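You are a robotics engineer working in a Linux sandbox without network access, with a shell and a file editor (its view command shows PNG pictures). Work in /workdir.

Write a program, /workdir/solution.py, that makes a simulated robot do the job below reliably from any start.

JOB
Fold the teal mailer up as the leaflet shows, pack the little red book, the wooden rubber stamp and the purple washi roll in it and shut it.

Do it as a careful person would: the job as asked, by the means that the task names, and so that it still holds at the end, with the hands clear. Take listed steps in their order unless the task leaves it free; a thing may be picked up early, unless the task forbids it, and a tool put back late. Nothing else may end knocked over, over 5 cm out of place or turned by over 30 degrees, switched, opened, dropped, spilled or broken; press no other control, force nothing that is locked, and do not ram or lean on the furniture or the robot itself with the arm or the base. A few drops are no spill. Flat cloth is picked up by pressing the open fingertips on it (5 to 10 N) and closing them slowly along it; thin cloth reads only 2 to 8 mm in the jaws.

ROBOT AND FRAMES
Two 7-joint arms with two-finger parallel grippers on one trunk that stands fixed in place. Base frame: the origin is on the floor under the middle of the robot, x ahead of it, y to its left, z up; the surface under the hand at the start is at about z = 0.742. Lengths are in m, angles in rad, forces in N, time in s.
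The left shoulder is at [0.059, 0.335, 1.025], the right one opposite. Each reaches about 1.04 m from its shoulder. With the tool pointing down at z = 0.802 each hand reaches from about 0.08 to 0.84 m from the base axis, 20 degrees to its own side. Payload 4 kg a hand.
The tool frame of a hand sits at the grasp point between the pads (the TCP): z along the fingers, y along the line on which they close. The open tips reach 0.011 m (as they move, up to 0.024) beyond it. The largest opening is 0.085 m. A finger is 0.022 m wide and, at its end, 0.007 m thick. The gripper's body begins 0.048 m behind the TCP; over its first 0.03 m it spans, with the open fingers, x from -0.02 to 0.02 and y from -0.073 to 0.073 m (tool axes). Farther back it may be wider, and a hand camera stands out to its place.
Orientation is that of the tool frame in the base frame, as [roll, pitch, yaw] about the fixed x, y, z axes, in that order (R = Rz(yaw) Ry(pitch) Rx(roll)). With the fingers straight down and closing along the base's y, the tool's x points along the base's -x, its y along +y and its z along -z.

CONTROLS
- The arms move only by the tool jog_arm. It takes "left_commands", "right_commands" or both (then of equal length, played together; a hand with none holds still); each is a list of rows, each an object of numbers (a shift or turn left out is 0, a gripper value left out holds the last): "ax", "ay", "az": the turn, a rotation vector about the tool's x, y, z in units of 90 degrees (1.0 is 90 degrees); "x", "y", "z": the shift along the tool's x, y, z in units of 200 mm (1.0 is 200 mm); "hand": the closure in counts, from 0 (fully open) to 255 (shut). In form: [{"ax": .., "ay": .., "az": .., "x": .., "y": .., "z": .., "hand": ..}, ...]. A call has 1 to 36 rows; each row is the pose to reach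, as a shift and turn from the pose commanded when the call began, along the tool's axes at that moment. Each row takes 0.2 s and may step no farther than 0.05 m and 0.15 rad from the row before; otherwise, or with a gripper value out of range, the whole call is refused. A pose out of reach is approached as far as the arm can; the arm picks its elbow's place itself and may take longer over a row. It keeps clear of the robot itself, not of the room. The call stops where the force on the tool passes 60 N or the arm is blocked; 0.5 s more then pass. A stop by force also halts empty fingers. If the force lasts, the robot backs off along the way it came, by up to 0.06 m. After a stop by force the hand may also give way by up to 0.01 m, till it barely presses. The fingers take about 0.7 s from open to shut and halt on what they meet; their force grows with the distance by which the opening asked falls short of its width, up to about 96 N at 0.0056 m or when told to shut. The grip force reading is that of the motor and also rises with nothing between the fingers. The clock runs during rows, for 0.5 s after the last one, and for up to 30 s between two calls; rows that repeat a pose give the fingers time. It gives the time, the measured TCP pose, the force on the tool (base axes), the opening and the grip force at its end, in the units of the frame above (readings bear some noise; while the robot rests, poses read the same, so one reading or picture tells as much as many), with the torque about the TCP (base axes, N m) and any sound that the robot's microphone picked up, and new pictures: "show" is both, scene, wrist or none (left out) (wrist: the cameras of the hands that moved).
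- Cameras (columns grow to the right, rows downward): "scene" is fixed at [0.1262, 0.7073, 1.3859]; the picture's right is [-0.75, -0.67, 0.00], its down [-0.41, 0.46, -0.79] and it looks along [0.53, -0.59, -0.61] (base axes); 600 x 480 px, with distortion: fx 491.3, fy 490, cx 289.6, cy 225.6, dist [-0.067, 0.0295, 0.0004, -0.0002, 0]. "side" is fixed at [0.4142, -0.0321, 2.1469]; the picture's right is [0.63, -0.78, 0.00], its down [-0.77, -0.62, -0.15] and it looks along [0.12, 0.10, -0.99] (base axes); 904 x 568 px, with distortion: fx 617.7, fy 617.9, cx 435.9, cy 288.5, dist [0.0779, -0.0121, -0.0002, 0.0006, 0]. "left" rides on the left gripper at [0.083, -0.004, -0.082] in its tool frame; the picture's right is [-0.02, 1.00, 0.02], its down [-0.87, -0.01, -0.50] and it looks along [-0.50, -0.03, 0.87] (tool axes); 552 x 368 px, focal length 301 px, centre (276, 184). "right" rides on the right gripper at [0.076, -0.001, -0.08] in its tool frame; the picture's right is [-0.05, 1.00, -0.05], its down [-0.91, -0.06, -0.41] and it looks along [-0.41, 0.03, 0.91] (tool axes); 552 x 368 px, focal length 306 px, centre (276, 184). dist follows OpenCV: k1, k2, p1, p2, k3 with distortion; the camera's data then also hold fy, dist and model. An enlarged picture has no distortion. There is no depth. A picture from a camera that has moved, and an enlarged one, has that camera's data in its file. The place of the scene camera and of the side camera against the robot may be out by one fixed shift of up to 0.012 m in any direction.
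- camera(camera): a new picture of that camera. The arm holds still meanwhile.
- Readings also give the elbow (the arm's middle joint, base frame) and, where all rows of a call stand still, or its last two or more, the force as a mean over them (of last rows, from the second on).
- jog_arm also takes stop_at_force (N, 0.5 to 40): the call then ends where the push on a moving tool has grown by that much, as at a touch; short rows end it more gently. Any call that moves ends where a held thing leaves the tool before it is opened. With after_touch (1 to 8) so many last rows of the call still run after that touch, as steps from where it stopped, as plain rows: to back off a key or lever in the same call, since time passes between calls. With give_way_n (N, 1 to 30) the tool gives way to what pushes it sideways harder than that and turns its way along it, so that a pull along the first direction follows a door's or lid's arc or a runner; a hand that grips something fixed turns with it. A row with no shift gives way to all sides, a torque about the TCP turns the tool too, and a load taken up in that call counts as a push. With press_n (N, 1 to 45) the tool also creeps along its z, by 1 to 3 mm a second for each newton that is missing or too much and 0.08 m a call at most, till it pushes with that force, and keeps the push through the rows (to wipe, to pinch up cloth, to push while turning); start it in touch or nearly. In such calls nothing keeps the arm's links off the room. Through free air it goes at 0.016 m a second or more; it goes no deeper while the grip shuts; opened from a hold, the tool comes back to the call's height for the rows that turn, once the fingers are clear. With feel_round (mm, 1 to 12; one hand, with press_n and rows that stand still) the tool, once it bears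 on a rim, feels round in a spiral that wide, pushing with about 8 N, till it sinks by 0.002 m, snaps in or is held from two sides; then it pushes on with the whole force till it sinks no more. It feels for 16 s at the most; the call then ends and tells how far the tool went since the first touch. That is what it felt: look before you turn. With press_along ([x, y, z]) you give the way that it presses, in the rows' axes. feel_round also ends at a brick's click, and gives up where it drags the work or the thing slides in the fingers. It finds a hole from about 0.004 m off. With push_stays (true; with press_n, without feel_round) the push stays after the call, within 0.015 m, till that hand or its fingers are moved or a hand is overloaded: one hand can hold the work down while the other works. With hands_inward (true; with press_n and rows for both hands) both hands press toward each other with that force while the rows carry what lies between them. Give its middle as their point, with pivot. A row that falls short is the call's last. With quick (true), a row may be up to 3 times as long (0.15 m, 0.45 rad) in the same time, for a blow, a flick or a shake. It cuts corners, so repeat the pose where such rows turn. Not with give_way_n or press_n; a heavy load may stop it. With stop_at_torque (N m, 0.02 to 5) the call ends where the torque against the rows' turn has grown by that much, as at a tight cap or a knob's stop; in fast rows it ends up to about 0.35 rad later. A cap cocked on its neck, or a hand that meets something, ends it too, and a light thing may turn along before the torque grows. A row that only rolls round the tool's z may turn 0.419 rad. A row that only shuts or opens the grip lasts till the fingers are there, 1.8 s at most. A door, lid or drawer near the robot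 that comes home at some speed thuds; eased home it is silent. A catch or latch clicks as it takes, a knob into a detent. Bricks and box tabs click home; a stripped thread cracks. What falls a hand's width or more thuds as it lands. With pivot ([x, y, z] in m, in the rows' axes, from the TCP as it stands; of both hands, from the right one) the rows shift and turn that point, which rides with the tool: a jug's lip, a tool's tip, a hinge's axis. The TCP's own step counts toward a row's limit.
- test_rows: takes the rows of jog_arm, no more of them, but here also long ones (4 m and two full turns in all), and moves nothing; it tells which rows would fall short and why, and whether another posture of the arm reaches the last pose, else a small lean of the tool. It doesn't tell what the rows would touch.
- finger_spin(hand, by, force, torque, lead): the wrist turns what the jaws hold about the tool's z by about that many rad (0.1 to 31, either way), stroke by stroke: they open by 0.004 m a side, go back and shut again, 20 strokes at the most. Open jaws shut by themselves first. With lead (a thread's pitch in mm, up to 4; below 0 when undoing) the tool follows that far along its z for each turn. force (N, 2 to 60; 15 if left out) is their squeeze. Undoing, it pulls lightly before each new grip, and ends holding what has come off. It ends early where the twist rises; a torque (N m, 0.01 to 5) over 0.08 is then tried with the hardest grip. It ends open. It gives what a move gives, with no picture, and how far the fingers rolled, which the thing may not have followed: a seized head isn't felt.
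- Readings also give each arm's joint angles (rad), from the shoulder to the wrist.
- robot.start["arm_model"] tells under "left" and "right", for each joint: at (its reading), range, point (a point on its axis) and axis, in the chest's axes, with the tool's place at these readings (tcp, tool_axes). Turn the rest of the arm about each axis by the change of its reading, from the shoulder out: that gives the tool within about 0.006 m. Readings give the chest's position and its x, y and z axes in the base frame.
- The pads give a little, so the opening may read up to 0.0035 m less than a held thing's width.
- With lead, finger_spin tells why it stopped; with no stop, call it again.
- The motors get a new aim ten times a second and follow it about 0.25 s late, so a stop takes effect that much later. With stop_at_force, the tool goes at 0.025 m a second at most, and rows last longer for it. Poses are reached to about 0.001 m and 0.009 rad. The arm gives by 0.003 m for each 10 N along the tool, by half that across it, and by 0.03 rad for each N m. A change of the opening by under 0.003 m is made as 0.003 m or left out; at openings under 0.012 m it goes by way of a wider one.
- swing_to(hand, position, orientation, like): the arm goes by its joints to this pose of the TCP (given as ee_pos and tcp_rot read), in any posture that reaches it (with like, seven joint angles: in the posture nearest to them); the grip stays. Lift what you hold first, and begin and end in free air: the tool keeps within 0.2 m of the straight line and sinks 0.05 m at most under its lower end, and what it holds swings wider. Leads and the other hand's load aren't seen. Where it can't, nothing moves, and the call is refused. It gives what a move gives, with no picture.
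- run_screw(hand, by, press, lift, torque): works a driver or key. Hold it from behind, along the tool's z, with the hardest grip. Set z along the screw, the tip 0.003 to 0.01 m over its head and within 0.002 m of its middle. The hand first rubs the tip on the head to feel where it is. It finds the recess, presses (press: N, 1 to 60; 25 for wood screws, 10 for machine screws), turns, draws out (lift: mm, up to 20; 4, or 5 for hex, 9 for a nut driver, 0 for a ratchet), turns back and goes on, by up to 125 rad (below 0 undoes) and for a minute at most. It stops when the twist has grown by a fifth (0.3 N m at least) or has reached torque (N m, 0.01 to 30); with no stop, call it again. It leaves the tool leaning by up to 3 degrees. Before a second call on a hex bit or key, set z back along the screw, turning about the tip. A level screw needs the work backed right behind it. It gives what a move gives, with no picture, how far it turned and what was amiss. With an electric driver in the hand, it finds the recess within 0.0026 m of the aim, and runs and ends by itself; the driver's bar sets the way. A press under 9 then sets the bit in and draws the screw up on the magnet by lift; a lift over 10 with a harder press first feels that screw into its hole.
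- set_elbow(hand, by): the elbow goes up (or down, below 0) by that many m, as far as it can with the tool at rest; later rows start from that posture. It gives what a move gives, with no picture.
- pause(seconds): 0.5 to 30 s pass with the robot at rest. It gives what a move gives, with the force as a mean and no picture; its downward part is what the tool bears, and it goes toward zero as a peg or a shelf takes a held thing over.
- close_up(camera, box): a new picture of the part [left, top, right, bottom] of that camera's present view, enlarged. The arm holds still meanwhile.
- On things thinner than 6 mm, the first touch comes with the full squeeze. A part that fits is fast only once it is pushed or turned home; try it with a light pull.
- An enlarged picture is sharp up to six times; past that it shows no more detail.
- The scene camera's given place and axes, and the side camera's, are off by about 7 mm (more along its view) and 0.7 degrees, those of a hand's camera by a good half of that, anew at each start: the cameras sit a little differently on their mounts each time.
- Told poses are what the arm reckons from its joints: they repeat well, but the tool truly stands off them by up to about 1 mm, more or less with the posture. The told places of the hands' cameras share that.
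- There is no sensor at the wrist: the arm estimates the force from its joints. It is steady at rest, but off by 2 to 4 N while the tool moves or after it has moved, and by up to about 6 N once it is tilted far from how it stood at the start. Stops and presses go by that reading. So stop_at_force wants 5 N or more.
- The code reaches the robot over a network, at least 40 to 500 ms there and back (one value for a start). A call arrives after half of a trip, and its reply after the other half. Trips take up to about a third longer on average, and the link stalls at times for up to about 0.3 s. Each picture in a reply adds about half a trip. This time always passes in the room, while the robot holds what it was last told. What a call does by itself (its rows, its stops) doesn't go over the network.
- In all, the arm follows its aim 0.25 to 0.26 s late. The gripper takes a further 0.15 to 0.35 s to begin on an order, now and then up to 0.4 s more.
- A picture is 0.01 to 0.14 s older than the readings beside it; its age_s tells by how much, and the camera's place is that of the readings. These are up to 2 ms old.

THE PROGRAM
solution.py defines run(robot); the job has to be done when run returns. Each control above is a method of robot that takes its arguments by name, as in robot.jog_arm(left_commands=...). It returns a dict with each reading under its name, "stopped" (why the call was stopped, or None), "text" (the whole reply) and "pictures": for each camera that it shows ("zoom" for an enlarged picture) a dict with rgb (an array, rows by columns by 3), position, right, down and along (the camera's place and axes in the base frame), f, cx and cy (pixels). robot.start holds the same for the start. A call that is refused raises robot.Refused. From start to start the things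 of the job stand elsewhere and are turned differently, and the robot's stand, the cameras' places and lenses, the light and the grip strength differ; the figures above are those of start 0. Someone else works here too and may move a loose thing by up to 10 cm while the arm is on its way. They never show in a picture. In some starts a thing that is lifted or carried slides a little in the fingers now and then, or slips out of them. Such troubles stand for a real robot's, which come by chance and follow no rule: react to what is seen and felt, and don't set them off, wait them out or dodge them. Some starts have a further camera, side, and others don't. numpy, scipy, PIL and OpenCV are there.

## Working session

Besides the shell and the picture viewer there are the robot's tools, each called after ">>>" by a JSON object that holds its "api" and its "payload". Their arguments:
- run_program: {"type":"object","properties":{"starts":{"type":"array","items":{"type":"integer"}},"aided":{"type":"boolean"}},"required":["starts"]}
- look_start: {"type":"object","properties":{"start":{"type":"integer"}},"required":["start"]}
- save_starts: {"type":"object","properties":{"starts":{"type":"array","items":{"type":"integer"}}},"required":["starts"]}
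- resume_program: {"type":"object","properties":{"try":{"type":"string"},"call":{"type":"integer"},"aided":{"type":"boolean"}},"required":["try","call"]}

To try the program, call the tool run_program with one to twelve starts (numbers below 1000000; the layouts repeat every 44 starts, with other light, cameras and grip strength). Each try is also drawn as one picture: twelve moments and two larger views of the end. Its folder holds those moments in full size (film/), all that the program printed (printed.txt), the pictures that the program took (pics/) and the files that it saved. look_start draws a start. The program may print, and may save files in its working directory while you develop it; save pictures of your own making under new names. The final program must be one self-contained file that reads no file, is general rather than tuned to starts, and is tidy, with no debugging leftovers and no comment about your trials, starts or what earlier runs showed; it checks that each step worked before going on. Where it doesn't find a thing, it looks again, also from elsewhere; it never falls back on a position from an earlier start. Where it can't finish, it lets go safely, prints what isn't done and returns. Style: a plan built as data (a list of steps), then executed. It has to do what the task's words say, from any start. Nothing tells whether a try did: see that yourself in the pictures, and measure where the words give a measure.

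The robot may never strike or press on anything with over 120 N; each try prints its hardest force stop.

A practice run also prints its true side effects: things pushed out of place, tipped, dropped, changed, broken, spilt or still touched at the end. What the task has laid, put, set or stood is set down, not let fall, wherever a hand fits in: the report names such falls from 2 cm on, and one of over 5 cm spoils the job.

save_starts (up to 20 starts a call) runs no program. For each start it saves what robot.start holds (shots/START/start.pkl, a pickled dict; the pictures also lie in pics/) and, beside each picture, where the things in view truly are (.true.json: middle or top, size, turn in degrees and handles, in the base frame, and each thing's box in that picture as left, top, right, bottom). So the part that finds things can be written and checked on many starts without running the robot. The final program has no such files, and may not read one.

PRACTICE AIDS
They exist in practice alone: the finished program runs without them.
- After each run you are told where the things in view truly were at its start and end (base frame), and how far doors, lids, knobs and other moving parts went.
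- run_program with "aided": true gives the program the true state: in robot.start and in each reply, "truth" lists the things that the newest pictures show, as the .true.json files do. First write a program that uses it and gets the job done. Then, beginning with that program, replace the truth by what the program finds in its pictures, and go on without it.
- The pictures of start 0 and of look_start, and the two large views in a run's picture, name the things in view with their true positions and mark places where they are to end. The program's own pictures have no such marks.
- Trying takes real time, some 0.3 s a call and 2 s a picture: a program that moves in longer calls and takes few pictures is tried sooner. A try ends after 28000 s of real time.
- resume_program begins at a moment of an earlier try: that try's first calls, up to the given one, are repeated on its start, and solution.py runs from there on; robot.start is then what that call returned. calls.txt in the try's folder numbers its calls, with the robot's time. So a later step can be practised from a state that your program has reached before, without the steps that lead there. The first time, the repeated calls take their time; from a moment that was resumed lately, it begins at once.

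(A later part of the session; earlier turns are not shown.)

```bash
cd /workdir && sed -n 1,260p src/d_fold.py; sed -n 95,112p src/z_plan.py
```

```text
# ---------------------------------------------------------------- ways of handling card

def moved(pose, by):
    return pose._replace(tcp=pose.tcp + by)


def drawn_back(pose, by):
    return moved(pose, -by * pose.rotation[:, 2])


def travel(job, height=130, **goals):
    """Up, across and down to a pose, with one hand or both."""
    paths = {}
    for hand, goal in goals.items():
        now = job.hands.asked(hand)
        paths[hand] = [pose._replace(tcp=pose.tcp + Z * max(0, height - tips_of(pose)[2])) for pose in (now, goal)] + [goal]
    job.hands.go_freely(paths)


def travel_round(job, **goals):
    """Up, out to the hand's own side where it has room to turn, and in and down to a pose."""
    paths = {}
    for hand, goal in goals.items():
        raised = [pose._replace(tcp=pose.tcp + Z * max(0, 100 - tips_of(pose)[2])) for pose in (job.hands.asked(hand), goal)]
        aside = [pose._replace(tcp=pose.tcp + SIDE[hand] * Y * max(0, 230 - SIDE[hand] * (pose.tcp - 60 * pose.rotation[:, 2])[1]))
                 for pose in raised]
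        paths[hand] = [raised[0], *aside, raised[1], goal]
    job.hands.go_freely(paths)


def over(spot, rotation, width, height):
    """The pose with the lowest edge of the fingertips at this height over a spot."""
    lowest = HALF_FINGER * abs(rotation[2, 0]) + (width / 2 + TIP) * abs(rotation[2, 1])
    return tips_at((*spot, height + lowest), rotation, width)


def press(job, hand, force):
    """Lower a hand that is in touch, or nearly, till it bears down with this force."""
    for _ in range(6):
        missing = force - job.hands.force(hand)[2]
        if missing < 4:
            return
        job.hands.go(hand, job.hands.shifted(hand, -Z * min(8, 0.45 * missing)), step=4)


def hold_down(job, hand, force):
    """Press the fingertips, which stand a little over the card, down on it."""
    pose = job.hands.asked(hand)
    job.hands.go(hand, over(tips_of(pose)[:2], pose.rotation, pose.width, CARD - 0.4 * force), step=5)
    press(job, hand, force)
    job.look()


def let_go(job, hand, height=15):
    hands = job.hands
    hands.go(hand, hands.shifted(hand, Z * (hands.held_off(hand)[2] + height)), step=12)


def pad_at(point, toward, rotation, width):
    """The pose that puts the end of the pad which faces this way at the point."""
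    across = rotation[:, 1] * np.sign(rotation[:, 1] @ toward)
    return tips_at(point + across * width / 2, rotation, width)


class Edge(namedtuple("Edge", "panel spot inward rotation width")):
    """Where a pad takes a flat panel by a cut edge, and how the hand stands for it."""

    def pad(self, point):
        return pad_at(point, self.inward, self.rotation, self.width)

    def beside(self, gap, height):
        return self.pad(np.append(self.spot, height) - self.inward * gap)


def lift_by_edge(job, hand, edge, push, angle, stays):
    """Press a pad against a cut edge, raise the panel by it and let it sink back as far as it will.

    Where the card juts out over the table's edge, the pad is kept high enough not to catch on that.
    """
    hands, inward = job.hands, edge.inward
    hands.go(hand, edge.beside(6, -0.8), edge.beside(3, -0.8), step=5)
    free, depth, given, height = hands.force(hand), -3.0, 0.0, -0.8
    for _ in range(8):
        missing = push - (free - hands.force(hand)) @ inward
        if missing < 1 or given > 18:
            break
        press(job, OTHER[hand], 40)
        height, farther = max(height, 0.7 - hands.held_off(hand)[2]), np.clip(0.9 * missing, 2, 7)
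        hands.go(hand, edge.beside(-depth, height), edge.beside(-depth - farther, height), step=3)
        depth += farther
        given = depth + hands.held_off(hand) @ inward
    if (free - hands.force(hand)) @ inward < 6:
        raise Failed("the pad does not bear on the edge")
    job.mailer.bend[edge.panel] = stays
    crease = job.mailer.crease(edge.panel, edge.spot)
    crease = crease._replace(point=crease.point + inward * given)
    contact = np.append(edge.spot, height + 0.3) + inward * depth
    way = [(0, a) for a in spread(1, angle, 3)] + [(5, angle - 7), (15, angle - 17), (30, angle - 27)]
    hands.go(hand, *[edge.pad(crease.carry(contact - inward * away, a)) for away, a in way], step=15)


def start_crease(job, hand, edge, on_floor, push, angle, enough):
    """While the other hand holds the floor down, lift a flat panel till it stays far enough up for a finger to get behind it."""
    hands, other = job.hands, OTHER[hand]
    travel(job, 100, **{hand: edge.beside(8, 15), other: on_floor})
    hold_down(job, other, 40)
    place = job.mailer.origin.copy()
    for attempt in range(5):
        with suppress(Failed):
            lift_by_edge(job, hand, edge, push, angle + 4 * (attempt > 0), 2 * enough)
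        lifted = job.stands(edge.panel, enough, 70)
        slid = np.linalg.norm(job.mailer.origin - place) > 16
        if slid or hands.force(other)[2] < 20:
            let_go(job, other)
            hands.go_freely({other: [on_floor]})
            hold_down(job, other, 40)
            place = job.mailer.origin.copy()
        if lifted:
            return
        push *= 0.7 if slid or push > 20 else 1.3
        travel(job, 100, **{hand: edge.beside(8, 15)})
    raise Failed(f"the {edge.panel} wall would not lift")


def against(crease, angle, radius, rotation):
    """The pose in which the shut fingertips bear on a panel's back."""
    ahead = crease.ahead(angle)
    stand_out = max(finger_stands_out(rotation, s * rotation[:, 1], ahead) for s in (1, -1))
    return tips_at(crease.back_face(angle, radius) - ahead * stand_out, rotation)


def behind_edge(crease, angle, radius, overlap):
    """Where a pad's end is that overlaps a rising panel's edge, and bears on its back once it is past upright."""
    if angle < 90:
        return crease.back_face(angle, radius) - overlap * Z
    return crease.back_face(angle, radius - overlap)


def crease_down(job, hand, pose_at, angle, last):
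    """Press a wall over, slowly as the card yields, and keep it there till its crease has set."""
    hands = job.hands
    for _ in range(16):
        if np.linalg.norm(hands.force(hand)) < 32:
            angle = min(angle + 5, last)
        hands.go(hand, pose_at(angle), step=1.5, rest=2)
        if angle == last:
            break
    hands.go(hand, pose_at(angle), rest=25)


def hold_front_wall(job, hand):
    """Take the mailer by its front wall, from the other hand if that holds it."""
    hands, other, s = job.hands, OTHER[hand], SIDE[hand]

    def astride(width):
        return tips_at((-59.7, 42 * s, 45), stance(90 * s, (-1, 25 * s)), width)

    ready = moved(astride(44), -5 * X)
    if job.holder:
        travel_round(job, **{hand: ready})
    else:
        hands.go(hand, moved(ready, (-70, 120 * s, 90)), moved(ready, (-40, 0, 60)), moved(ready, 40 * Z), ready)
    hands.go(hand, *map(astride, spread(40, 0.7, 5)), rest=4)
    if job.holder:
        hands.go(other, hands.shifted(other, width=30), rest=4)
    hands.go(hand, hands.shifted(hand, -4 * Z))
    job.holder = hand
    job.look()


def leave_front_wall(job):
    hands, hand = job.hands, job.holder
    hands.go(hand, hands.shifted(hand, 3 * Z), hands.shifted(hand, 3 * Z, 30), rest=4)
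    hands.go(hand, hands.shifted(hand, 45 * Z), hands.shifted(hand, (-70, 0, 70)), hands.shifted(hand, (-70, 170 * SIDE[hand], 90)))
    job.holder = None


# ---------------------------------------------------------------- the folds

FACING = 20


def square_up(job):
    """Push the flat blank by two corners till it faces the robot, within easy reach and clear of the tray."""
    hands, mailer = job.hands, job.mailer
    x, y, z = mailer.origin
    job.nearest = max(425, min(x - 22, job.tray.middle[0] - 75))
    goal = np.array([job.nearest, max(np.clip(y, 210, 270), job.tray.left_edge + 295), z])
    for _ in range(3):
        start, yaw = mailer.origin.copy(), mailer.yaw
        if abs(FACING - yaw) < 3 and np.all(np.abs(goal - start) < (12, 20, 99)):
            return
        stages = [Mailer(start + (goal - start) * part, yaw + (FACING - yaw) * part) for part in spread(0, 1, 0.1)]
        ready, paths = {}, {}
        for hand, s in SIDE.items():
            inward = X * np.sign(stages[5].from_base(stages[6].to_base((0, 158 * s, 0)))[0])
            rotation = stance(0, 16 * inward[:2])
            pushing = over((-72 * inward[0], 159 * s), rotation, 0, -0.5)
            ready[hand] = moved(pushing, (-6 * inward[0], 5 * s, 15))
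            path = [moved(ready[hand], -15 * Z)]
            path += [Pose(mailer.from_base(stage.to_base(pushing.tcp)), turn(Z, stage.yaw - yaw) @ rotation, 0) for stage in stages]
            paths[hand] = path + [moved(path[-1], 5 * (s * Y - inward) + up * Z) for up in (0, 50)]
        travel(job, 60, **ready)
        hands.go_together(paths, step=12)
        mailer.origin, mailer.yaw = goal.copy(), FACING
        job.look(slid=10)
    if abs(FACING - mailer.yaw) > 8:
        raise Failed("the blank would not turn")


def raise_front(job):
    hands, mailer = job.hands, job.mailer
    edge = Edge("front", (-132, -30), X, stance(-90, (-7, 0)), 45)
    start_crease(job, "right", edge, over((42, 12), stance(90, (0, 32)), 0, 10), 17, 65, 14)
    crease, start = mailer.crease("front", edge.spot), mailer.bend["front"]

    def push(angle, away=0):
        part = np.interp(angle, (40, 100), (0, 1))
        tip = behind_edge(crease, angle, 70, 12) - X * away - Y * 12 * part
        return pad_at(tip, X, stance(-90, (-7, -17 * part)), edge.width)

    hands.go("right", push(start, 14), push(start, 3), *[push(a) for a in spread(start, 150, 6)], step=20)
    crease_down(job, "right", push, 150, 175)
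    hands.go("right", *[push(a) for a in spread(165, 65, 10)])
    mailer.bend.update({"front": 92, "left front ear": -44, "right front ear": -44})
    job.check_raised("front", 72, 110)


def straighten(job):
    """A slippery blank turns while its front wall is bent: turn it back by that wall."""
    let_go(job, "left")
    if abs(job.mailer.yaw - FACING) > 3.5:
        job.hands.go("left", job.hands.shifted("left", (40, 60, 100)), job.hands.shifted("left", (60, 200, 120)))
        job.hands.go("right", job.hands.shifted("right", (-40, 0, 80)))
        job.look("front")
        hold_front_wall(job, "right")
        slide_mailer(job, *job.mailer.origin[:2], FACING)
        leave_front_wall(job)


def raise_back(job):
    hands, mailer = job.hands, job.mailer
    inward = np.array([-cos(19), -sin(19), 0])
    edge = Edge("back", (234.5, 103), inward, stance(109, -7 * inward[:2]), 45)
    start_crease(job, "left", edge, over((-15, 5), stance(180, (-10, -15)), 0, 10), 12, 56, 5)
    crease, start = mailer.crease("back", edge.spot), mailer.bend["back"] + 0.6 * mailer.bend["lid"]

    def push(angle, away=0, up=0):
        part = np.interp(angle, (25, 70), (0, 1))
        tip = behind_edge(crease, angle, 172, 14) + (away, 0, up)
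        return pad_at(tip, inward, stance(109 - 19 * part, (7, 2 + 23 * part)), edge.width)

    hands.go("left", push(start, 16), push(start, 4), *[push(a) for a in spread(start, 98, 4)], step=20, rest=12)
    hands.go("left", *[push(a) for a in spread(90, 56, 8)], push(56, 25, 30))
    mailer.bend["back"] = 44
    job.check_raised("back", 25, 70)


def overfold_back(job):

Step = namedtuple("Step", "what action arguments", defaults=[()])

PLAN = [
    Step("bring the arms to their usual posture", stand_ready),
    Step("find the blank", find_mailer),
    Step("find the things to pack", find_things),
    Step("measure where the blank lies", survey),
    Step("turn the blank to face the robot", square_up),
    Step("raise the front wall", raise_front),
    Step("set the blank straight again", straighten),
    Step("raise the back wall", raise_back),
    Step("crease the back wall", overfold_back),
    Step("take hold of the front wall", hold_front_wall, ["right"]),
    Step("draw the mailer out", place_mailer, [500, 230, 10, 305, 788]),
    Step("fold the left ears in", fold_ears, ["left"]),
    Step("change hands", hold_front_wall, ["left"]),
    Step("fold the right ears in", fold_ears, ["right"]),
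```

```bash
cd /workdir && sed -n 260,447p src/d_fold.py; sed -n 1,95p src/z_plan.py; ls dev; cat dev/b2 dev/final; cat dev/harness*.py 2>/dev/null | head -120
```

```text
def overfold_back(job):
    hands, mailer = job.hands, job.mailer
    crease, start = mailer.crease("back", (0, 10)), mailer.bend["back"] + 0.7 * mailer.bend["lid"]

    def leaning(angle):
        return stance(90, (np.interp(angle, (40, 100, 130, 160), (-5, 20, 20, 0)), 10))

    def by_flap(angle, away=(0, 0, 0)):
        return tips_at(behind_edge(crease, angle, 251, 18) + BACKING * X + away, leaning(angle))

    def on_back(angle, radius):
        return against(crease, angle, radius, leaning(angle))

    let_go(job, "right")
    travel(job, 100, right=over((0, -172), stance(-90, (0, -30)), 70, 10), left=by_flap(start, (30, 110, -50)))
    hold_down(job, "right", 25)
    hands.go("left", by_flap(start, (30, 0, 0)), *[by_flap(a) for a in spread(start, 90, 6)],
             *[on_back(a, 233) for a in spread(96, 126, 6)], on_back(128, 140), on_back(128, 60))
    crease_down(job, "left", lambda angle: on_back(angle, 60), 135, 180)
    hands.go("left", *[on_back(a, 60) for a in spread(165, 125, 10)], on_back(120, 140), *[on_back(a, 233) for a in spread(116, 68, 8)],
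             moved(on_back(68, 233), 210 * Y))
    mailer.bend.update({"front": 85, "back": 98, "lid": -6, "left back ear": -45, "right back ear": -45})
    let_go(job, "right")
    job.check("back", 70, 118, "lid", "left back ear", "right back ear")


def slide_mailer(job, x, y, yaw):
    hands, mailer = job.hands, job.mailer
    held = hands.asked(job.holder)
    hands.go(job.holder, moved(held, 4 * Z))
    mailer.origin[:2], mailer.yaw = (x, y), yaw
    hands.go(job.holder, moved(held, 4 * Z), moved(held, 4 * Z), held, step=12)
    job.look()


def place_mailer(job, x, y, yaw, from_tray, reach):
    """Slide the mailer by its front wall to a place, or as near to it as the tray and the right arm's reach allow."""
    shoulder, y = SHOULDER["right"], max(y, job.tray.left_edge + from_tray)
    farthest = shoulder[0] + np.sqrt(max(0, reach ** 2 - (y - shoulder[1]) ** 2))
    slide_mailer(job, min(x, max(farthest, job.nearest)), y, yaw)


def at_ear(hand, wall, angle, radius=44):
    """The pose in which the side of the shut fingers bears on an ear. They rise on the way, so that its corner does not dig in."""
    s, outward = SIDE[hand], PANELS[wall].out
    crease = Crease(59 * outward + 95 * s * Y + np.interp(angle, (10, 70), (18, 30)) * Z, s * Y, -outward)
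    lean = np.interp(angle, (0, 120), (-12, -10) if wall == "back" else (14, 5))
    return against(crease, angle, radius, stance(12 * s, (lean, 54 * s)))


def lean_back_wall_out(job, hand):
    """Push the back wall out a little, so that its ear swings clear over the flat side wall."""
    outside = at_ear(hand, "back", 15, 100)
    inside = [tips_at((x, 84 * SIDE[hand], 42), outside.rotation) for x in (15, 54, 30)]
    job.hands.go(hand, *inside, outside, step=20)
    job.mailer.bend["back"] = 83
    job.look()


def fold_ear(job, hand, wall):
    """Sweep an ear round till it lies against its wall, so that it springs back to square."""
    hands, name = job.hands, f"{hand} {wall} ear"
    way = [(0, 85), (-34, 88), (-50, 68), (-40, 50), *[(a, np.interp(a, (-30, 120), (47, 40))) for a in spread(-30, 176, 8)]]
    for attempt in range(3):
        if wall == "back" and (attempt or job.mailer.bend["back"] > 85):
            lean_back_wall_out(job, hand)
        swept = hands.go(hand, *[at_ear(hand, wall, *place) for place in way], step=20, rest=22, stop_at_force=15 + 4 * attempt)
        back = [at_ear(hand, wall, a, 40) for a in spread(166, 76, 10)] if swept else [hands.shifted(hand, 60 * SIDE[hand] * Y)]
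        hands.go(hand, *back, at_ear(hand, wall, 30, 90))
        job.mailer.bend[name] = 97 if swept else 10
        if job.stands(name, 60, 130):
            return
    raise Failed(f"the {name} would not stay in")


def fold_ears(job, hand):
    travel_round(job, **{hand: at_ear(hand, "back", 15, 100)})
    job.look()
    fold_ear(job, hand, "back")
    fold_ear(job, hand, "front")


def square_back_wall(job, hand):
    """Folding its ears leaves the back wall leaning out: push it upright again by a wing of the lid."""
    s = SIDE[hand]

    def push(angle):
        return pad_at(job.mailer.bent(back=angle).spot(hand + " wing", (208, 132 * s, 0)), -X, stance(90 * s, (0, 35 * s)), 45)

    travel_round(job, **{hand: moved(push(68), 60 * s * Y)})
    job.look()
    job.hands.go(hand, *[push(a) for a in spread(68, 89, 3)], rest=2)
    job.hands.go(hand, push(82), moved(push(82), 60 * s * Y))
    job.mailer.bend["back"] = 89
    job.check("back", 78, 100)


def behind_side_wall(mailer, hand, angle):
    """The pose in which the back of the inner finger bears on the free edge of a rising side wall."""
    s = SIDE[hand]
    rotation = stance(0, (0, s * np.interp(angle, (45, 75), (38, 20))))
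    edge = mailer.crease(hand + " outer", (-20, 0)).back_face(angle, 153)
    overlap = np.interp(angle, (40, 80), (25, 18))
    tip = edge + overlap * rotation[:, 2] - s * BACKING * rotation[:, 1]
    return pad_at(tip, s * Y, rotation, np.interp(angle, (25, 70), (0, 75)))


def raise_side(job, hand):
    """Tip the mailer by its front wall, so that a finger gets under the side wall, and swing the wall up."""
    hands, mailer, s = job.hands, job.mailer, SIDE[hand]
    far_edge, under = Crease(-98.2 * s * Y, s * Y, Z), behind_side_wall(mailer, hand, 12.5)
    beside = moved(under, 25 * s * Y)
    travel_round(job, **{hand: moved(beside, 25 * Z)})
    for angle in (7, 10, 13):
        job.look()
        held = hands.asked(job.holder)
        level, tipped = (Pose(far_edge.carry(held.tcp + 4 * Z, a), turn(X, s * a) @ held.rotation, held.width) for a in (0, angle))
        hands.go_together({job.holder: [level, tipped], hand: [moved(beside, 25 * Z), beside, beside, under]}, step=8)
        caught = s * hands.held_off(hand)[1] > 3
        if caught:
            hands.go(hand, beside, step=8)
        hands.go(job.holder, level, held, step=4)
        if not caught:
            break
    else:
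        raise Failed(f"the finger does not get under the {hand} wall")
    hands.go(hand, *[behind_side_wall(mailer, hand, a) for a in spread(15, 90, 4)])
    mailer.bend.update({hand + " outer": 85, hand + " top": 6, hand + " inner": 6})
    job.check_raised(hand + " outer", 55, 115)


def roll_side(job, hand):
    """Bend the inner wall over with one finger, pinch it to the outer wall and press its tabs home."""
    hands, mailer, s = job.hands, job.mailer, SIDE[hand]

    def roll(angle):
        inner = Crease(np.array([-20, s * np.interp(angle, (0, 120), (98.2, 91.6)), np.interp(angle, (60, 140), (79, 75.5))]), Z, -s * Y)
        lean = np.interp(angle, (90, 150), (20, -7))
        rotation = stance(0, (np.interp(angle, (0, 80), (0, -8)), lean * s))
        ahead = inner.ahead(angle)
        tip = inner.back_face(angle, 61) - ahead * finger_stands_out(rotation, s * rotation[:, 1], ahead)
        return pad_at(tip, s * Y, rotation, (100 - s * tip[1]) / cos(lean) - 37 * sin(min(lean, 0)) if angle > 80 else 75)

    pinch = tips_at((-20, 97 * s, 21), stance(0, (-8, -7 * s)), 10)
    guide = pad_at((-10, 92.5 * s, 19), s * Y, stance(0, (-20, 0)), 13.5)
    home, rolled = hands.clicks + 2, {hand + " top": 90, hand + " inner": 90}
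    hands.go(hand, *map(roll, spread(10, 90, 8)), *map(roll, spread(94, 144, 4)), step=20)
    for force in (22, 32, 42):
        hands.go(hand, *map(roll, spread(147, 180, 3)), pinch, rest=5)
        job.lock({"front": 90, **{f"{hand} {part}": 90 for part in ("outer", "front ear", "back ear")},
                  hand + " top": 73, hand + " inner": 107})
        job.look()
        hands.go(hand, pinch._replace(width=guide.width), rest=3)
        hands.go(hand, guide, moved(guide, -12 * Z), step=2)
        press(job, hand, force)
        hands.go(hand, hands.asked(hand), rest=4)
        hands.go(hand, guide, guide._replace(width=35), rest=4)
        if hands.clicks >= home:
            break
    hands.go(hand, hands.shifted(hand, 70 * Z), tips_at((-40, 240 * s, 120), stance(0, (0, 15 * s))), step=25)
    mailer.bend.update(rolled)
    if hands.clicks < home:
        job.check(hand + " inner", 75, 120)
    job.lock(rolled)
    job.look()


def lid_is_clear(mailer):
    return mailer.bend["back"] + mailer.bend["lid"] < 88


def lean_lid_back(job, hand):
    """A lid that leans over the box is in the hands' way: bend it back by its free edge."""
    hands, mailer, s = job.hands, job.mailer, SIDE[hand]

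    def push(angle):
        return tips_at(mailer.bent(lid=angle).spot("flap", (293, 20 * s, CARD + TIP)), stance(90 * s, (0, 25 * s)))

    for farther in (22, 32):
        if lid_is_clear(mailer):
            return
        lid = mailer.bend["lid"]
        stroke = [moved(push(lid + 8), 170 * s * Y), *map(push, spread(lid + 8, -lid - farther, 4))]
        travel_round(job, **{hand: stroke[0]})
        hands.go(hand, *stroke, step=20, rest=5)
        hands.go(hand, *reversed(stroke))
        mailer.bend["lid"] = -6
        job.look("back", "lid", "flap")

# ---------------------------------------------------------------- the plan

TABLE = 742.0
USUAL_JOINTS = (-0.3, 0.5, -0.8, 1.5, 0.4, 1.4, 2.5)


class Job:
    """The robot and all that it knows of the work."""

    def __init__(self, robot):
        self.robot = robot
        self.mailer = Mailer((0, 0, TABLE))
        self.hands = Hands(robot, self.mailer)
        self.eyes = Eyes(robot, self.hands)
        self.things, self.tray, self.covered = {}, None, 0.0
        self.nearest, self.holder, self.locked = None, None, set()

    def lock(self, bends):
        """These creases are now held at these angles."""
        self.mailer.bend.update(bends)
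        self.locked |= bends.keys()

    def look(self, *worked, slid=None):
        return self.eyes.look(worked, slid or (1.5 if self.holder else 4), self.locked)

    def stands(self, name, least, most, *others):
        """Whether a crease is seen to be bent within these bounds, after work on it and maybe on others."""
        self.look(name, *others)
        return least <= self.mailer.bend[name] <= most

    def check(self, name, least, most, *others):
        if not self.stands(name, least, most, *others):
            raise Failed(f"the {name} panel stands at {self.mailer.bend[name]:.0f} degrees")

    def check_raised(self, name, least, most):
        """Check a wall that has been raised from flat."""
        self.check(name, -90, most)
        if self.mailer.bend[name] < least:
            self.mailer.bend.update({other: 0.0 for other in PANELS if other != name and hangs_on(other, name)})
            raise Missed(f"the {name} wall stays down")


def stand_ready(job):
    """Bring an arm that starts in an odd posture to the usual one."""
    hands = job.hands
    for hand in SIDE:
        if np.abs(np.subtract(hands.reading[hand + "_joint angles"], USUAL_JOINTS)).max() > 1.4:
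            hands.swing(hand, hands.asked(hand)._replace(rotation=stance(0)), USUAL_JOINTS[:6] + (-0.5,))


def find_mailer(job):
    """Find the flat blank in the first pictures, or else with the left hand's camera from above."""
    mailer, tracker, views = job.mailer, job.eyes.tracker, list(job.eyes.first.values())
    for viewpoint in [(560, 280), (560, 100), None]:
        match, found, view = max(((*find_blank(view, TABLE), view) for view in views), key=lambda result: result[0])
        if match > 0.55:
            break
        if viewpoint is None:
            raise Failed("the blank is nowhere to be seen")
        travel(job, 330, left=over(viewpoint, stance(0), OPEN, 330))
        views = [job.eyes.view("left"), job.eyes.view("scene")]
    mailer.origin, mailer.yaw = found.origin, found.yaw
    tracker.fit([view], (6, 4, 3, 2, 1.5))
    tracker.fit([other for other in views if other is not view], (14, 12, 9, 6, 4, 3, 2, 1.5))


def find_things(job):
    """Find the things. They lie in a row, which shows where their tray is and which way it runs."""
    for name in LOOKS:
        if not spot_thing(job, name, job.eyes.first["right"], (520, -170), 280):
            seek(job, name)
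    row = np.array([thing.top[:2] for thing in job.things.values()])
    middle = row.mean(axis=0)
    job.tray = Tray(middle, bearing(np.linalg.svd(row - middle)[2][0]), max(middle[1] + 60, row[:, 1].max() + 35))


def survey(job):
    """See the blank from two sides with each hand, which shows how the cameras sit, and feel the table's height."""
    hands, mailer = job.hands, job.mailer
    for x, camera, height in [(-30, 140, 190), (60, -20, 90)]:
        places = {hand: over((x, 145 * s - 40), stance(-s * camera - mailer.yaw), OPEN, height) for hand, s in SIDE.items()}
        travel(job, height, **{hand: hands.within_reach(hand, place) for hand, place in places.items()})
        if job.look(slid=0.1) < 0.7:
            raise Failed("the blank does not look as it should")
    hands.go_together({hand: [over((35 * s, 120 * s - 50), places[hand].rotation, 0, height) for height in (50, 16)]
                       for hand, s in SIDE.items()}, step=25, rest=3)
    hands.go_together({hand: [hands.shifted(hand, -17 * Z)] for hand in SIDE}, step=4)
    for hand in SIDE:
        press(job, hand, 13)
    felt = np.mean([hands.tips(hand)[2] for hand in SIDE]) - CARD
    hands.go_together({hand: [hands.shifted(hand, 60 * Z)] for hand in SIDE}, step=20)
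    job.eyes.tracker.felt_table(mailer.origin[2] + felt)


at
b
b2
d4
data.py
dl.py
dry.py
e1.py
e2.py
e3.py
ed.py
edge.py
final
final_046.py
final_051.py
final_055.py
final_060.py
final_067.py
final_068.py
final_070.py
final_076.py
find.py
harness.py
l
last
lay.py
lib.py
lids.py
lifts
margins.py
mont.py
n
peek.py
probe.py
probe2.py
probe3.py
rect.py
s
t1.py
t2.py
t3.py
t4.py
t5.py
t6.py
trays.py
tt
v
x1.py
#!/usr/bin/env python3
# dev/b2 [last] | dev/b2 RUN first [last]
import sys,glob,base64,pickle,py_compile,os
os.chdir('/workdir'); a=sys.argv[1:]; state=''; first=0; last=99
if len(a)==1: last=int(a[0])
if len(a)>=2:
    r=a[0].split(':'); d=glob.glob(f'runs/{int(r[0]):03d}_start'+(r[1] if len(r)>1 else '*'))[0]; first=int(a[1]); last=int(a[2]) if len(a)>2 else 99
    raw=open(glob.glob(f'{d}/**/state_{first:02d}.pkl',recursive=True)[0],'rb').read(); state=base64.b64encode(raw).decode()
    print('resume',os.path.basename(d),'call',pickle.loads(raw)['calls'])
s='\n'.join(open(f).read().rstrip('\n')+'\n' for f in sorted(glob.glob('src/*.py')))
open('solution.py','w').write(s+f'\nDEV_STATE={state!r}\nDEV_FIRST={first}\nDEV_LAST={last}\nDEV_SIDE={"SIDE" in os.environ}\n'+open('dev/harness.py').read()); py_compile.compile('solution.py',doraise=True)
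#!/usr/bin/env python3
import glob,os,py_compile,ast,re,collections
os.chdir('/workdir')
s='\n'.join(open(f).read().rstrip('\n')+'\n' for f in sorted(glob.glob('src/*.py')))
open('solution.py','w').write(s); py_compile.compile('solution.py',doraise=True)
t=ast.parse(s)
words=collections.Counter(re.findall(r'\w+',s))
for n in ast.walk(t):
    if isinstance(n,(ast.FunctionDef,ast.ClassDef)) and words[n.name]<2: print('unused def',n.name)
    if isinstance(n,ast.FunctionDef):
        st={x.id for x in ast.walk(n) if isinstance(x,ast.Name) and isinstance(x.ctx,ast.Store)}|{a.arg for a in n.args.args}
        ld={x.id for x in ast.walk(n) if isinstance(x,ast.Name) and isinstance(x.ctx,ast.Load)}
        if st-ld-{'_','self'}: print('unused local',n.name,st-ld-{'_','self'})
for n in t.body:
    if isinstance(n,ast.Assign):
        for x in ast.walk(n):
            if isinstance(x,ast.Name) and isinstance(x.ctx,ast.Store) and words[x.id]<2: print('unused global',x.id)
print(len(s.splitlines()),'lines', max(map(len,s.splitlines())),'max width', sum(len(l)>140 for l in s.splitlines()),'over 140')

# ================= dev harness
from scipy.optimize import least_squares
import pickle, base64, inspect, traceback, time
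np.set_printoptions(precision=1, suppress=True, linewidth=200)
LOG = None; SHOWN={}
def log(*a):
    if LOG: print(*a, file=LOG, flush=True)
    else: print(*a)
def short(n): return ''.join(w[0] for w in n.split()) if ' ' in n else n
TRUE = {'front':'front wall','back':'back wall','lid':'lid','flap':'tuck flap'}
for s_ in SIDE:
    TRUE.update({s_+' front ear':s_+' front ear',s_+' back ear':s_+' back ear',s_+' outer':s_+' outer wall',s_+' top':s_+' wall top',s_+' inner':s_+' inner wall',s_+' wing':s_+' lid wing'})
def fmt(v,p=1): return '('+' '.join(f'{x:.{p}f}' for x in v)+')'
class Spy:
    def __init__(s, robot, calls=0):
        s.robot=robot; s.calls=calls; s.start=robot.start; s.Refused=robot.Refused; s.job=None; s.T={}; s.note(robot.start)
    def note(s,r):
        for t in r.get('truth') or []: s.T[t['name'].replace('teal mailer ','')]=t
    def __getattr__(s,name):
        def call(**kw):
            r=getattr(s.robot,name)(**kw); s.calls+=1
            if name not in ('camera','close_up'): s.T={}
            s.note(r)
            if 'left_ee_pos' in r and s.job:
                H=s.job.hands; old=H.reading; H.reading=r; out=[]
                who=[f for f in inspect.stack(0)[1:6] if f.function not in ('go','go_together','call','send','swing')][0]
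                for h in SIDE:
                    if h+'_commands' in kw or kw.get('hand')==h:
                        e=''
                        if h+'_commands' in kw:
                            c=kw[h+'_commands'][-1]; a=H.aim[h]; p=a.tcp+a.rotation@np.array([c['x'],c['y'],c['z']])*200
                            e=' e'+fmt((H.read_pose(h).tcp-p)@s.job.mailer.axes)
                        out.append(f"{h[0].upper()}{fmt(H.tips(h))}{e} F{fmt(H.force(h),0)} w{H.width(h):.1f}"+(f" g{r[h+'_gripper_force']:.0f}" if r[h+'_gripper_force']>2 and H.width(h)>.5 else '')+(' T'+fmt(np.array(r[h+'_wrist_torque'])@s.job.mailer.axes) if np.linalg.norm(r[h+'_wrist_torque'])>.9 else '')+(' J'+fmt(r[h+'_joint angles']) if r['stopped'] or 'approached as' in r['text'] else ''))
                    elif np.linalg.norm(H.force(h))>7: out.append(f"{h[0]}F{fmt(H.force(h),0)}")
                H.reading=old
                log(f"{s.calls} {r['clock']:.0f}s {who.function}",*out)
                for l in r['text'].split('\n'):
                    if not l.startswith(('clock','left_','right_','chest')) and 'joints allow' not in l: log('   !',l[:200].split('; the commanded')[0])
            elif 'heard' in r['text']: log('   ! (in picture)',[l for l in r['text'].split('\n') if 'heard' in l])
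            return r
        return call
def true_pose(T,m):
    ref={'back wall':(59,0),'front wall':(-59,0),'left outer wall':(0,98.2),'right outer wall':(0,-98.2)}
    pairs=[(v,np.array(T[n]['pivot'][:2])*1000) for n,v in ref.items() if n in T]
    if 'teal mailer' not in T: return None
    c=np.array(T['teal mailer']['centre'][:2])*1000; y=T['teal mailer']['yaw']+90; pairs.append(((0,0),c))
    def res(p): return np.r_[np.concatenate([p[:2]+turn(Z,p[2])[:2,:2]@v-w for v,w in pairs]),wrap(p[2]-y)]
    return least_squares(res,[*c,wrap(y)]).x
NAMES={'book':'little red book','stamp':'wooden rubber stamp','roll':'purple washi roll'}
def pack_view(v): return {**v.__dict__,'rgb':cv2.imencode('.jpg',v.rgb.round().astype(np.uint8),[cv2.IMWRITE_JPEG_QUALITY,98,cv2.IMWRITE_JPEG_SAMPLING_FACTOR,cv2.IMWRITE_JPEG_SAMPLING_FACTOR_444])[1]}
JOB=[]; _follow=Tracker.follow; _find=find_thing; _place=Tracker.search_place
def truth_of(job):
    T=job.robot.T; p=true_pose(T,job.mailer)
    if p is None: return None
    m=job.mailer.bent(**{n:T[t]['now'] for n,t in TRUE.items() if t in T}); m.origin=np.array([*p[:2],job.true_z]); m.yaw=p[2]; return m
def follow(K,views,worked):
    if not JOB: return _follow(K,views,worked)
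    job=JOB[0]; R=job.robot; m=job.mailer; t=truth_of(job); T=R.T; b=m.bent(); t0=time.process_time()
    pickle.dump(dict(state=K.state(),cov=K.covariance,views=[pack_view(v) for v in views],worked=worked,truth=t and t.__dict__),open(f'look_{R.calls:03d}.pkl','wb'))
    share=_follow(K,views,worked); o=[f"{R.calls}   LOOK moved{fmt([*b.from_base(m.origin)[:2],m.yaw-b.yaw],0)} {share:.2f}"]
    if t:
        e=[*t.from_base(m.origin)[:2],m.yaw-t.yaw]
        if np.abs(e).max()>1.2: o.append('ERR'+fmt(e))
        if abs(m.origin[2]-SHOWN.get('z',0))>.4: SHOWN['z']=m.origin[2]; o.append(f'zerr{m.origin[2]-t.origin[2]:.1f}')
        if T['teal mailer']['tilt']>1: o.append(f"tilt {T['teal mailer']['tilt']}")
    for n in TRUE:
        e=m.bend[n]-t.bend[n] if t else 0
        if abs(m.bend[n]-SHOWN.get(n,0))>3 or abs(e-SHOWN.get(n+'e',0))>4: SHOWN.update({n:m.bend[n],n+'e':e}); o.append(f"{short(n)}={m.bend[n]:.0f}"+(f'[{t.bend[n]:.0f}]' if abs(e)>2.5 else ''))
    for k,n in NAMES.items():
        if t and n in T:
            c=t.from_base(np.array(T[n]['centre'])*1000)
            if abs(c[1])<100 and np.linalg.norm(c-SHOWN.get(k,0))>3: SHOWN[k]=c; o.append(k+fmt([*c,wrap(T[n]['yaw']-t.yaw,180)],0))
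    if time.process_time()-t0>3: o.append(f'cpu{time.process_time()-t0:.0f}')
    log(*o); return share
def search_place(K,views): log('   LOST'); _place(K,views)
Tracker.follow=follow; Tracker.search_place=search_place
def find_thing(view,look,face,foot,reach):
    f=_find(view,look,face,foot,reach)
    if JOB:
        job=JOB[0]; R=job.robot; k=[k for k in LOOKS if LOOKS[k] is look][0]; t=R.T.get(NAMES[k])
        pickle.dump(dict(view=pack_view(view),name=k,foot=foot,reach=reach,truth=t),open(f'find_{R.calls:03d}_{k}.pkl','wb'))
        if not f: log(f"{R.calls}   FIND {k} NONE",t and fmt([*job.mailer.from_base(np.array(t['centre'])*1000),t['tilt']],0)); return f
        log(f"{R.calls}   FIND {k} {f.match:.2f} {fmt([*job.mailer.from_base(f.top),wrap(f.yaw-job.mailer.yaw,180)],0)} w{f.width:.1f}",*(['ERR'+fmt([*(f.top-np.array([*t['centre'][:2],t['foot_top_z'][1]])*1000)@job.mailer.axes,wrap(f.yaw-t['yaw']+90*(k=='stamp'),180)*(k!='roll'),f.width-t['size'][k!='stamp']*1000],0),f"tilt{t['tilt']}"*(t['tilt']>1)] if t else []))
    return f
_ff=follow_face
def follow_face(a,b,thing):
    r=_ff(a,b,thing); job=JOB[0]; name=[k for k in job.things if job.things[k] is thing][0]; t=job.robot.T.get(NAMES[name])
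    pickle.dump(dict(grip=pack_view(a),view=pack_view(b),thing=tuple(thing)),open(f'seat_{job.robot.calls:03d}_{name}.pkl','wb'))
    log(f'   SEAT {r[0]:.2f} scale - {r[1]}',t and fmt(job.mailer.from_base(np.array(t['centre'])*1000)-job.hands.tips('right'))+f" tilt {t['tilt']}"); return r
_fuller=box_is_fuller
def box_is_fuller(job):
    r=_fuller(job); log(f'   COVERED {job.covered:.0f} {r}'); return r
class DryJob(Job):
    def look(job,*a,**k): return 1
    def stands(job,*a,**k): return True
DRY_SKIP=('find_mailer','square_up','find_things')
def dump_state(job):
    H=job.hands; K=job.eyes.tracker
    return dict(calls=job.robot.calls,mailer=job.mailer.__dict__,aim={h:tuple(p) for h,p in H.aim.items()},reading={k:v for k,v in H.reading.items() if k not in('pictures','truth')},
        errors=K.errors,cov=K.covariance,first={c:{**v.__dict__,'rgb':None} for c,v in job.eyes.first.items()},things={k:tuple(t) for k,t in job.things.items()},
        extra={k:(tuple(v) if k=='tray' and v is not None else v) for k,v in job.__dict__.items() if k not in ('robot','mailer','hands','eyes','things')})
def run(robot):
    global LOG
    LOG=open('log.txt','w'); st=pickle.loads(base64.b64decode(DEV_STATE)) if DEV_STATE else None
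    spy=Spy(robot,st['calls'] if st else 0)
    spy.start={**st['reading'],'pictures':{}} if st else {**robot.start,'pictures':{c:p for c,p in robot.start['pictures'].items() if c!='side' or DEV_SIDE}}
    job=Job(spy); spy.job=job; JOB.append(job)
    if st:
        job.mailer.__dict__.update(st['mailer']); job.hands.aim={h:Pose(*p) for h,p in st['aim'].items()}; job.__dict__.update(st['extra']); job.tray=Tray(*job.tray); job.things={k:Thing(*t) for k,t in st['things'].items()}
        job.eyes.tracker.errors=st['errors']; job.eyes.tracker.covariance=st['cov']
        for c,d in st['first'].items(): job.eyes.first[c]=v=View.__new__(View); v.__dict__.update(d)
    elif 'teal mailer' in spy.T: T=spy.T; job.true_z=(sum(T['teal mailer']['foot_top_z'])+T['teal mailer']['centre'][2])/3*1000-1.5
    try:
        for i in range(DEV_FIRST,len(PLAN)+1):
            pickle.dump(dump_state(job),open(f'state_{i:02d}.pkl','wb'))
            if i>DEV_LAST or i==len(PLAN): break
            log(f'== {i} {PLAN[i].what}'); carry_out(job,PLAN[i])
    except Exception as e: log(traceback.format_exc()[-(200 if isinstance(e,Failed) else 900):]); print('EXC',i,e)
```

```bash
cd /workdir && cmp solution.py dev/final_076.py && cat > solution.py <<'EOF'
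def run(robot):
    print(robot.start["text"])
EOF
awk '{d=$2-p; p=$2; printf "%s:%s(%.1f) ", $1, substr($4,1,4), d}' runs/079_start2049/calls.txt; echo; echo; grep -v "jog_arm$\|camera$\|close_up$" runs/079_start2049/calls.txt
```

```text
1:swin(7.7) 2:jog_(10.4) 3:clos(0.2) 4:came(0.3) 5:came(0.3) 6:jog_(5.4) 7:clos(0.2) 8:came(0.3) 9:came(0.2) 10:jog_(2.9) 11:jog_(1.6) 12:jog_(0.9) 13:jog_(0.9) 14:jog_(1.3) 15:jog_(2.3) 16:jog_(4.5) 17:clos(0.1) 18:came(0.3) 19:came(0.3) 20:jog_(4.6) 21:jog_(1.7) 22:clos(0.2) 23:came(0.3) 24:came(0.2) 25:jog_(2.0) 26:jog_(1.5) 27:jog_(1.7) 28:clos(0.2) 29:came(0.3) 30:came(0.2) 31:jog_(1.6) 32:jog_(0.9) 33:jog_(1.7) 34:clos(0.2) 35:came(0.2) 36:came(0.3) 37:jog_(2.6) 38:jog_(1.7) 39:jog_(1.5) 40:jog_(1.5) 41:jog_(1.9) 42:jog_(1.5) 43:jog_(1.3) 44:jog_(7.1) 45:clos(0.2) 46:came(0.3) 47:came(0.2) 48:jog_(6.3) 49:jog_(1.8) 50:jog_(1.9) 51:jog_(1.9) 52:jog_(1.9) 53:jog_(2.0) 54:jog_(5.9) 55:jog_(3.0) 56:clos(0.2) 57:came(0.3) 58:came(0.2) 59:jog_(2.1) 60:jog_(7.8) 61:jog_(1.3) 62:swin(1.0) 63:jog_(1.7) 64:jog_(1.1) 65:jog_(0.9) 66:clos(0.2) 67:came(0.3) 68:came(0.3) 69:jog_(2.8) 70:jog_(1.5) 71:jog_(1.3) 72:jog_(6.3) 73:clos(0.1) 74:came(0.3) 75:came(0.3) 76:jog_(8.5) 77:jog_(1.5) 78:jog_(2.1) 79:clos(0.2) 80:came(0.3) 81:came(0.2) 82:jog_(2.3) 83:jog_(8.6) 84:jog_(1.5) 85:jog_(2.2) 86:jog_(0.9) 87:clos(0.1) 88:came(0.3) 89:came(0.3) 90:jog_(5.9) 91:jog_(3.0) 92:jog_(2.1) 93:jog_(2.1) 94:jog_(2.1) 95:jog_(2.1) 96:jog_(1.9) 97:jog_(1.9) 98:jog_(1.8) 99:jog_(1.9) 100:jog_(5.9) 101:jog_(5.9) 102:jog_(1.2) 103:jog_(1.6) 104:clos(0.2) 105:came(0.3) 106:came(0.3) 107:jog_(4.6) 108:jog_(5.0) 109:jog_(0.9) 110:clos(0.2) 111:came(0.3) 112:came(0.2) 113:jog_(1.3) 114:jog_(2.3) 115:clos(0.2) 116:came(0.3) 117:came(0.3) 118:jog_(4.8) 119:clos(0.2) 120:came(0.3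) 121:came(0.2) 122:jog_(4.3) 123:clos(0.2) 124:came(0.3) 125:came(0.2) 126:jog_(13.6) 127:jog_(4.9) 128:jog_(4.0) 129:clos(0.2) 130:came(0.2) 131:came(0.3) 132:jog_(16.2) 133:jog_(5.5) 134:jog_(3.1) 135:clos(0.2) 136:came(0.2) 137:came(0.3) 138:jog_(5.4) 139:jog_(3.9) 140:jog_(3.5) 141:jog_(0.9) 142:clos(0.2) 143:came(0.3) 144:came(0.2) 145:jog_(5.3) 146:clos(0.2) 147:came(0.2) 148:came(0.3) 149:jog_(13.6) 150:jog_(4.9) 151:jog_(3.2) 152:clos(0.2) 153:came(0.3) 154:came(0.2) 155:jog_(15.5) 156:jog_(5.5) 157:jog_(3.8) 158:clos(0.2) 159:came(0.3) 160:came(0.3) 161:jog_(5.4) 162:clos(0.2) 163:came(0.2) 164:came(0.3) 165:jog_(3.3) 166:jog_(1.2) 167:clos(0.2) 168:came(0.3) 169:came(0.3) 170:jog_(5.0) 171:clos(0.2) 172:came(0.2) 173:came(0.3) 174:jog_(3.0) 175:jog_(1.5) 176:jog_(4.7) 177:clos(0.2) 178:came(0.3) 179:came(0.2) 180:jog_(6.4) 181:jog_(4.8) 182:clos(0.1) 183:came(0.3) 184:came(0.3) 185:jog_(2.8) 186:jog_(2.7) 187:jog_(1.0) 188:jog_(1.7) 189:jog_(2.3) 190:jog_(2.8) 191:clos(0.2) 192:came(0.3) 193:came(0.3) 194:jog_(5.0) 195:jog_(4.8) 196:jog_(2.5) 197:jog_(0.9) 198:clos(0.2) 199:came(0.2) 200:came(0.3) 201:jog_(5.4) 202:clos(0.2) 203:came(0.3) 204:came(0.2) 205:jog_(3.1) 206:jog_(1.5) 207:jog_(4.7) 208:clos(0.1) 209:came(0.3) 210:came(0.3) 211:jog_(7.1) 212:jog_(4.7) 213:clos(0.2) 214:came(0.3) 215:came(0.3) 216:jog_(3.2) 217:jog_(2.7) 218:jog_(1.1) 219:jog_(1.6) 220:jog_(2.5) 221:jog_(2.7) 222:clos(0.2) 223:came(0.3) 224:came(0.3) 225:jog_(1.2) 226:jog_(1.7) 227:clos(0.2) 228:came(0.2) 229:came(0.3) 230:jog_(2.8) 231:jog_(2.7) 232:jog_(1.6) 233:jog_(6.5) 234:jog_(2.0) 235:came(0.2) 236:jog_(2.2) 237:came(0.2) 238:jog_(2.0) 239:jog_(1.7) 240:jog_(2.7) 241:came(0.2) 242:jog_(1.2) 243:jog_(3.2) 244:jog_(3.4) 245:clos(0.2) 246:came(0.3) 247:came(0.2) 248:came(0.6) 249:jog_(2.0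) 250:jog_(2.3) 251:jog_(2.4) 252:jog_(3.3) 253:jog_(3.2) 254:jog_(3.9) 255:jog_(2.0) 256:jog_(1.3) 257:jog_(1.5) 258:came(0.1) 259:jog_(3.0) 260:jog_(2.0) 261:jog_(2.7) 262:jog_(1.5) 263:came(0.2) 264:jog_(2.0) 265:came(0.2) 266:jog_(1.8) 267:jog_(1.7) 268:jog_(2.7) 269:came(0.2) 270:jog_(1.1) 271:jog_(3.3) 272:jog_(3.3) 273:clos(0.2) 274:came(0.2) 275:came(0.3) 276:came(0.5) 277:jog_(1.7) 278:jog_(2.3) 279:jog_(2.5) 280:jog_(1.3) 281:jog_(1.5) 282:came(0.1) 283:jog_(2.2) 284:jog_(1.3) 285:jog_(1.5) 286:jog_(1.5) 287:came(0.1) 288:jog_(1.6) 289:came(0.2) 290:jog_(1.4) 291:jog_(1.7) 292:jog_(2.7) 293:came(0.2) 294:jog_(1.2) 295:jog_(2.0) 296:jog_(3.3) 297:clos(0.2) 298:came(0.2) 299:came(0.3) 300:came(0.6) 301:jog_(1.9) 302:jog_(2.2) 303:jog_(2.3) 304:jog_(1.5) 305:jog_(1.6) 306:came(0.2) 307:jog_(2.3) 308:jog_(4.1) 309:clos(0.2) 310:came(0.2) 311:came(0.3) 312:jog_(4.9) 313:clos(0.2) 314:came(0.2) 315:came(0.3) 316:jog_(8.4) 317:jog_(1.2) 318:clos(0.2) 319:came(0.3) 320:came(0.3) 321:jog_(8.3) 322:jog_(4.5) 323:jog_(3.4) 324:clos(0.2) 325:came(0.3) 326:came(0.2) 327:jog_(2.5) 328:clos(0.2) 329:came(0.3) 330:came(0.2) 331:jog_(5.1) 332:jog_(3.4) 333:jog_(2.1) 334:clos(0.1) 335:came(0.3) 336:came(0.3) 337:jog_(2.9) 338:swin(0.9) 339:clos(0.2) 340:came(0.2) 341:came(0.3) 342:jog_(8.3) 343:jog_(4.5) 344:jog_(4.0) 345:clos(0.2) 346:came(0.3) 347:came(0.2) 348:jog_(5.6) 349:clos(0.2) 350:came(0.2) 351:came(0.3) 352:jog_(2.4) 353:jog_(6.5) 354:jog_(2.9) 355:clos(0.2) 356:came(0.2) 357:came(0.3) 358:jog_(6.1) 359:jog_(1.3) 360:jog_(3.9) 361:jog_(1.9) 362:clos(0.2) 363:came(0.3) 364:came(0.2) 365:jog_(5.2) 366:clos(0.2) 367:came(0.3) 368:came(0.3) 369:jog_(1.6) 370:jog_(5.1) 371:clos(0.2) 372:came(0.3) 373:came(0.2) 374:jog_(5.4) 375:clos(0.2) 376:came(0.3) 377:came(0.2) 378:jog_(5.1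) 379:jog_(2.4) 380:clos(0.2) 381:came(0.3) 382:came(0.3) 383:jog_(2.5) 384:jog_(7.9) 385:jog_(6.9) 386:jog_(2.7) 387:jog_(3.6) 388:clos(0.2) 389:came(0.3) 390:came(0.2) 

1 7.7 s swing_to
62 115.3 s swing_to
338 641.0 s swing_to
```

>>> {"api": "resume_program", "payload": {"try": "079_start2047", "call": 98}}

```text
start 2047: the program ran to its end; ended at 189 s after 0 calls; force stops 0; side effects: mailer right inner is still touched; picture: runs/080_start2047/film.png
truly, at the start (base frame, m): teal mailer middle [0.311, 0.249, 0.75], turned -87.0 degrees; little red book middle [0.556, -0.06, 0.762], turned 51.0 degrees; teal mailer inside top [0.315, 0.25, 0.751], turned -87.0 degrees; wooden rubber stamp middle [0.447, -0.069, 0.763], turned 16.0 degrees; purple washi roll middle [0.365, -0.065, 0.763], turned -48.0 degrees; teal mailer lid middle [0.5, 0.258, 0.75], turned to -0.0 degrees (shut 90.0, open 0.0); teal mailer back wall middle [0.406, 0.254, 0.75], turned to -0.0 degrees (shut 90.0, open 0.0); order board middle [0.466, -0.064, 0.756], turned -88.0 degrees; teal mailer left lid wing middle [0.495, 0.372, 0.75], turned to 0.0 degrees (shut 90.0, open 0.0); teal mailer left back ear middle [0.399, 0.375, 0.75], turned to 0.0 degrees (shut 90.0, open 0.0); teal mailer tuck flap middle [0.59, 0.262, 0.75], turned to -0.0 degrees (shut 90.0, open 0.0); teal mailer right lid wing middle [0.505, 0.144, 0.75], turned to 0.0 degrees (shut 90.0, open 0.0); teal mailer right back ear middle [0.41, 0.132, 0.75], turned to 0.0 degrees (shut 90.0, open 0.0); teal mailer left outer wall middle [0.305, 0.384, 0.75], turned to -0.0 degrees (shut 90.0, open 0.0); teal mailer right inner wall middle [0.32, 0.035, 0.75], turned to 0.0 degrees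 (shut 90.0, open 0.0); teal mailer left wall top middle [0.303, 0.424, 0.75], turned to 0.0 degrees (shut 90.0, open 0.0)
truly, at the end (base frame, m): teal mailer middle [0.428, 0.288, 0.75], turned -68.0 degrees; little red book middle [0.556, -0.06, 0.762], turned 51.0 degrees; teal mailer inside top [0.432, 0.29, 0.751], turned -68.0 degrees; wooden rubber stamp middle [0.447, -0.069, 0.763], turned 16.0 degrees; purple washi roll middle [0.365, -0.065, 0.763], turned -48.0 degrees; teal mailer right wall top middle [0.494, 0.126, 0.75], turned to -0.5 degrees (shut 90.0, open 0.0); teal mailer right inner wall middle [0.508, 0.09, 0.75], turned to 0.5 degrees (shut 90.0, open 0.0); teal mailer right outer wall middle [0.479, 0.163, 0.75], turned to -0.0 degrees (shut 90.0, open 0.0); teal mailer right back ear middle [0.537, 0.209, 0.788], turned to -44.5 degrees (shut 90.0, open 0.0); teal mailer right front ear middle [0.394, 0.152, 0.782], turned to -44.7 degrees (shut 90.0, open 0.0); teal mailer right lid wing middle [0.511, 0.198, 0.879], turned to -0.0 degrees (shut 90.0, open 0.0); teal mailer left lid wing middle [0.425, 0.41, 0.879], turned to -0.0 degrees (shut 90.0, open 0.0); teal mailer back wall middle [0.477, 0.308, 0.786], turned to 99.8 degrees (shut 90.0, open 0.0); order board middle [0.466, -0.064, 0.756], turned -88.0 degrees; teal mailer front wall middle [0.369, 0.264, 0.786], turned to 82.2 degrees (shut 90.0, open 0.0); teal mailer lid middle [0.468, 0.304, 0.879], turned to -6.5 degrees (shut 90.0, open 0.0)
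truly, parts that move: teal mailer lid turns from 90 (shut) to 0 (open) degrees: -0 at the start, -26.5 to 26.7 on the way, -6.5 at the end; teal mailer back wall turns from 90 (shut) to 0 (open) degrees: -0 at the start, -0 to 163.2 on the way, 99.8 at the end; teal mailer left lid wing turns from 90 (shut) to 0 (open) degrees: 0 at the start, -0.1 to 5.7 on the way, -0 at the end; teal mailer left back ear turns from 90 (shut) to 0 (open) degrees: 0 at the start, -78.8 to 0.1 on the way, -78.8 at the end; teal mailer tuck flap turns from 90 (shut) to 0 (open) degrees: -0 at the start, -0.1 to -0 on the way, -0.1 at the end; teal mailer right lid wing turns from 90 (shut) to 0 (open) degrees: 0 at the start, 0 to 0 on the way, -0 at the end; teal mailer right back ear turns from 90 (shut) to 0 (open) degrees: 0 at the start, -78.8 to 0.1 on the way, -44.5 at the end; teal mailer left outer wall turns from 90 (shut) to 0 (open) degrees: -0 at the start, -0 to 0.1 on the way, 0 at the end
clock: 188.7
left_ee_pos: [0.5145, 0.5187, 0.9839]
left_tcp_rot: [-3.033, 0.17, 1.955]
left_wrist_force: [0.2, -0.3, -0.4]
left_wrist_torque: [0.08, 0.08, -0.02]
left_gripper_width: 0.0
left_gripper_force: 26.6
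left_joint angles: [-3.058, -1.087, -1.443, 1.267, -1.157, 2.019, -0.684]
left_elbow: [0.4331, 0.288, 1.215]
left hand out of reach, approached as far as the arm can: row 21 (row 21: joint 1, 6 at its end (1 is at the shoulder); short by 0.007 m and 0.0 rad)
right_ee_pos: [0.4968, 0.1219, 0.7691]
right_tcp_rot: [3.14, 0.527, -1.192]
right_wrist_force: [-5.1, -5.0, 23.6]
right_wrist_torque: [-0.51, 0.06, 0.25]
right_gripper_width: 0.072
right_gripper_force: 9.5
right_joint angles: [0.148, 1.203, -0.883, 1.302, 0.415, 0.766, -2.011]
right_elbow: [0.4469, -0.2801, 1.181]
left joints allow a turn about the tool's z of: [3.84, -2.269]
chest position: [-0.0004, -0.0, 1.025]
chest axes: [[1.0, 0.0, 0.0005], [0.0, 1.0, 0.0002], [-0.0005, -0.0002, 1.0]]
```

```bash
cd /workdir && cp dev/final_076.py solution.py
```

```text
(no output)
```

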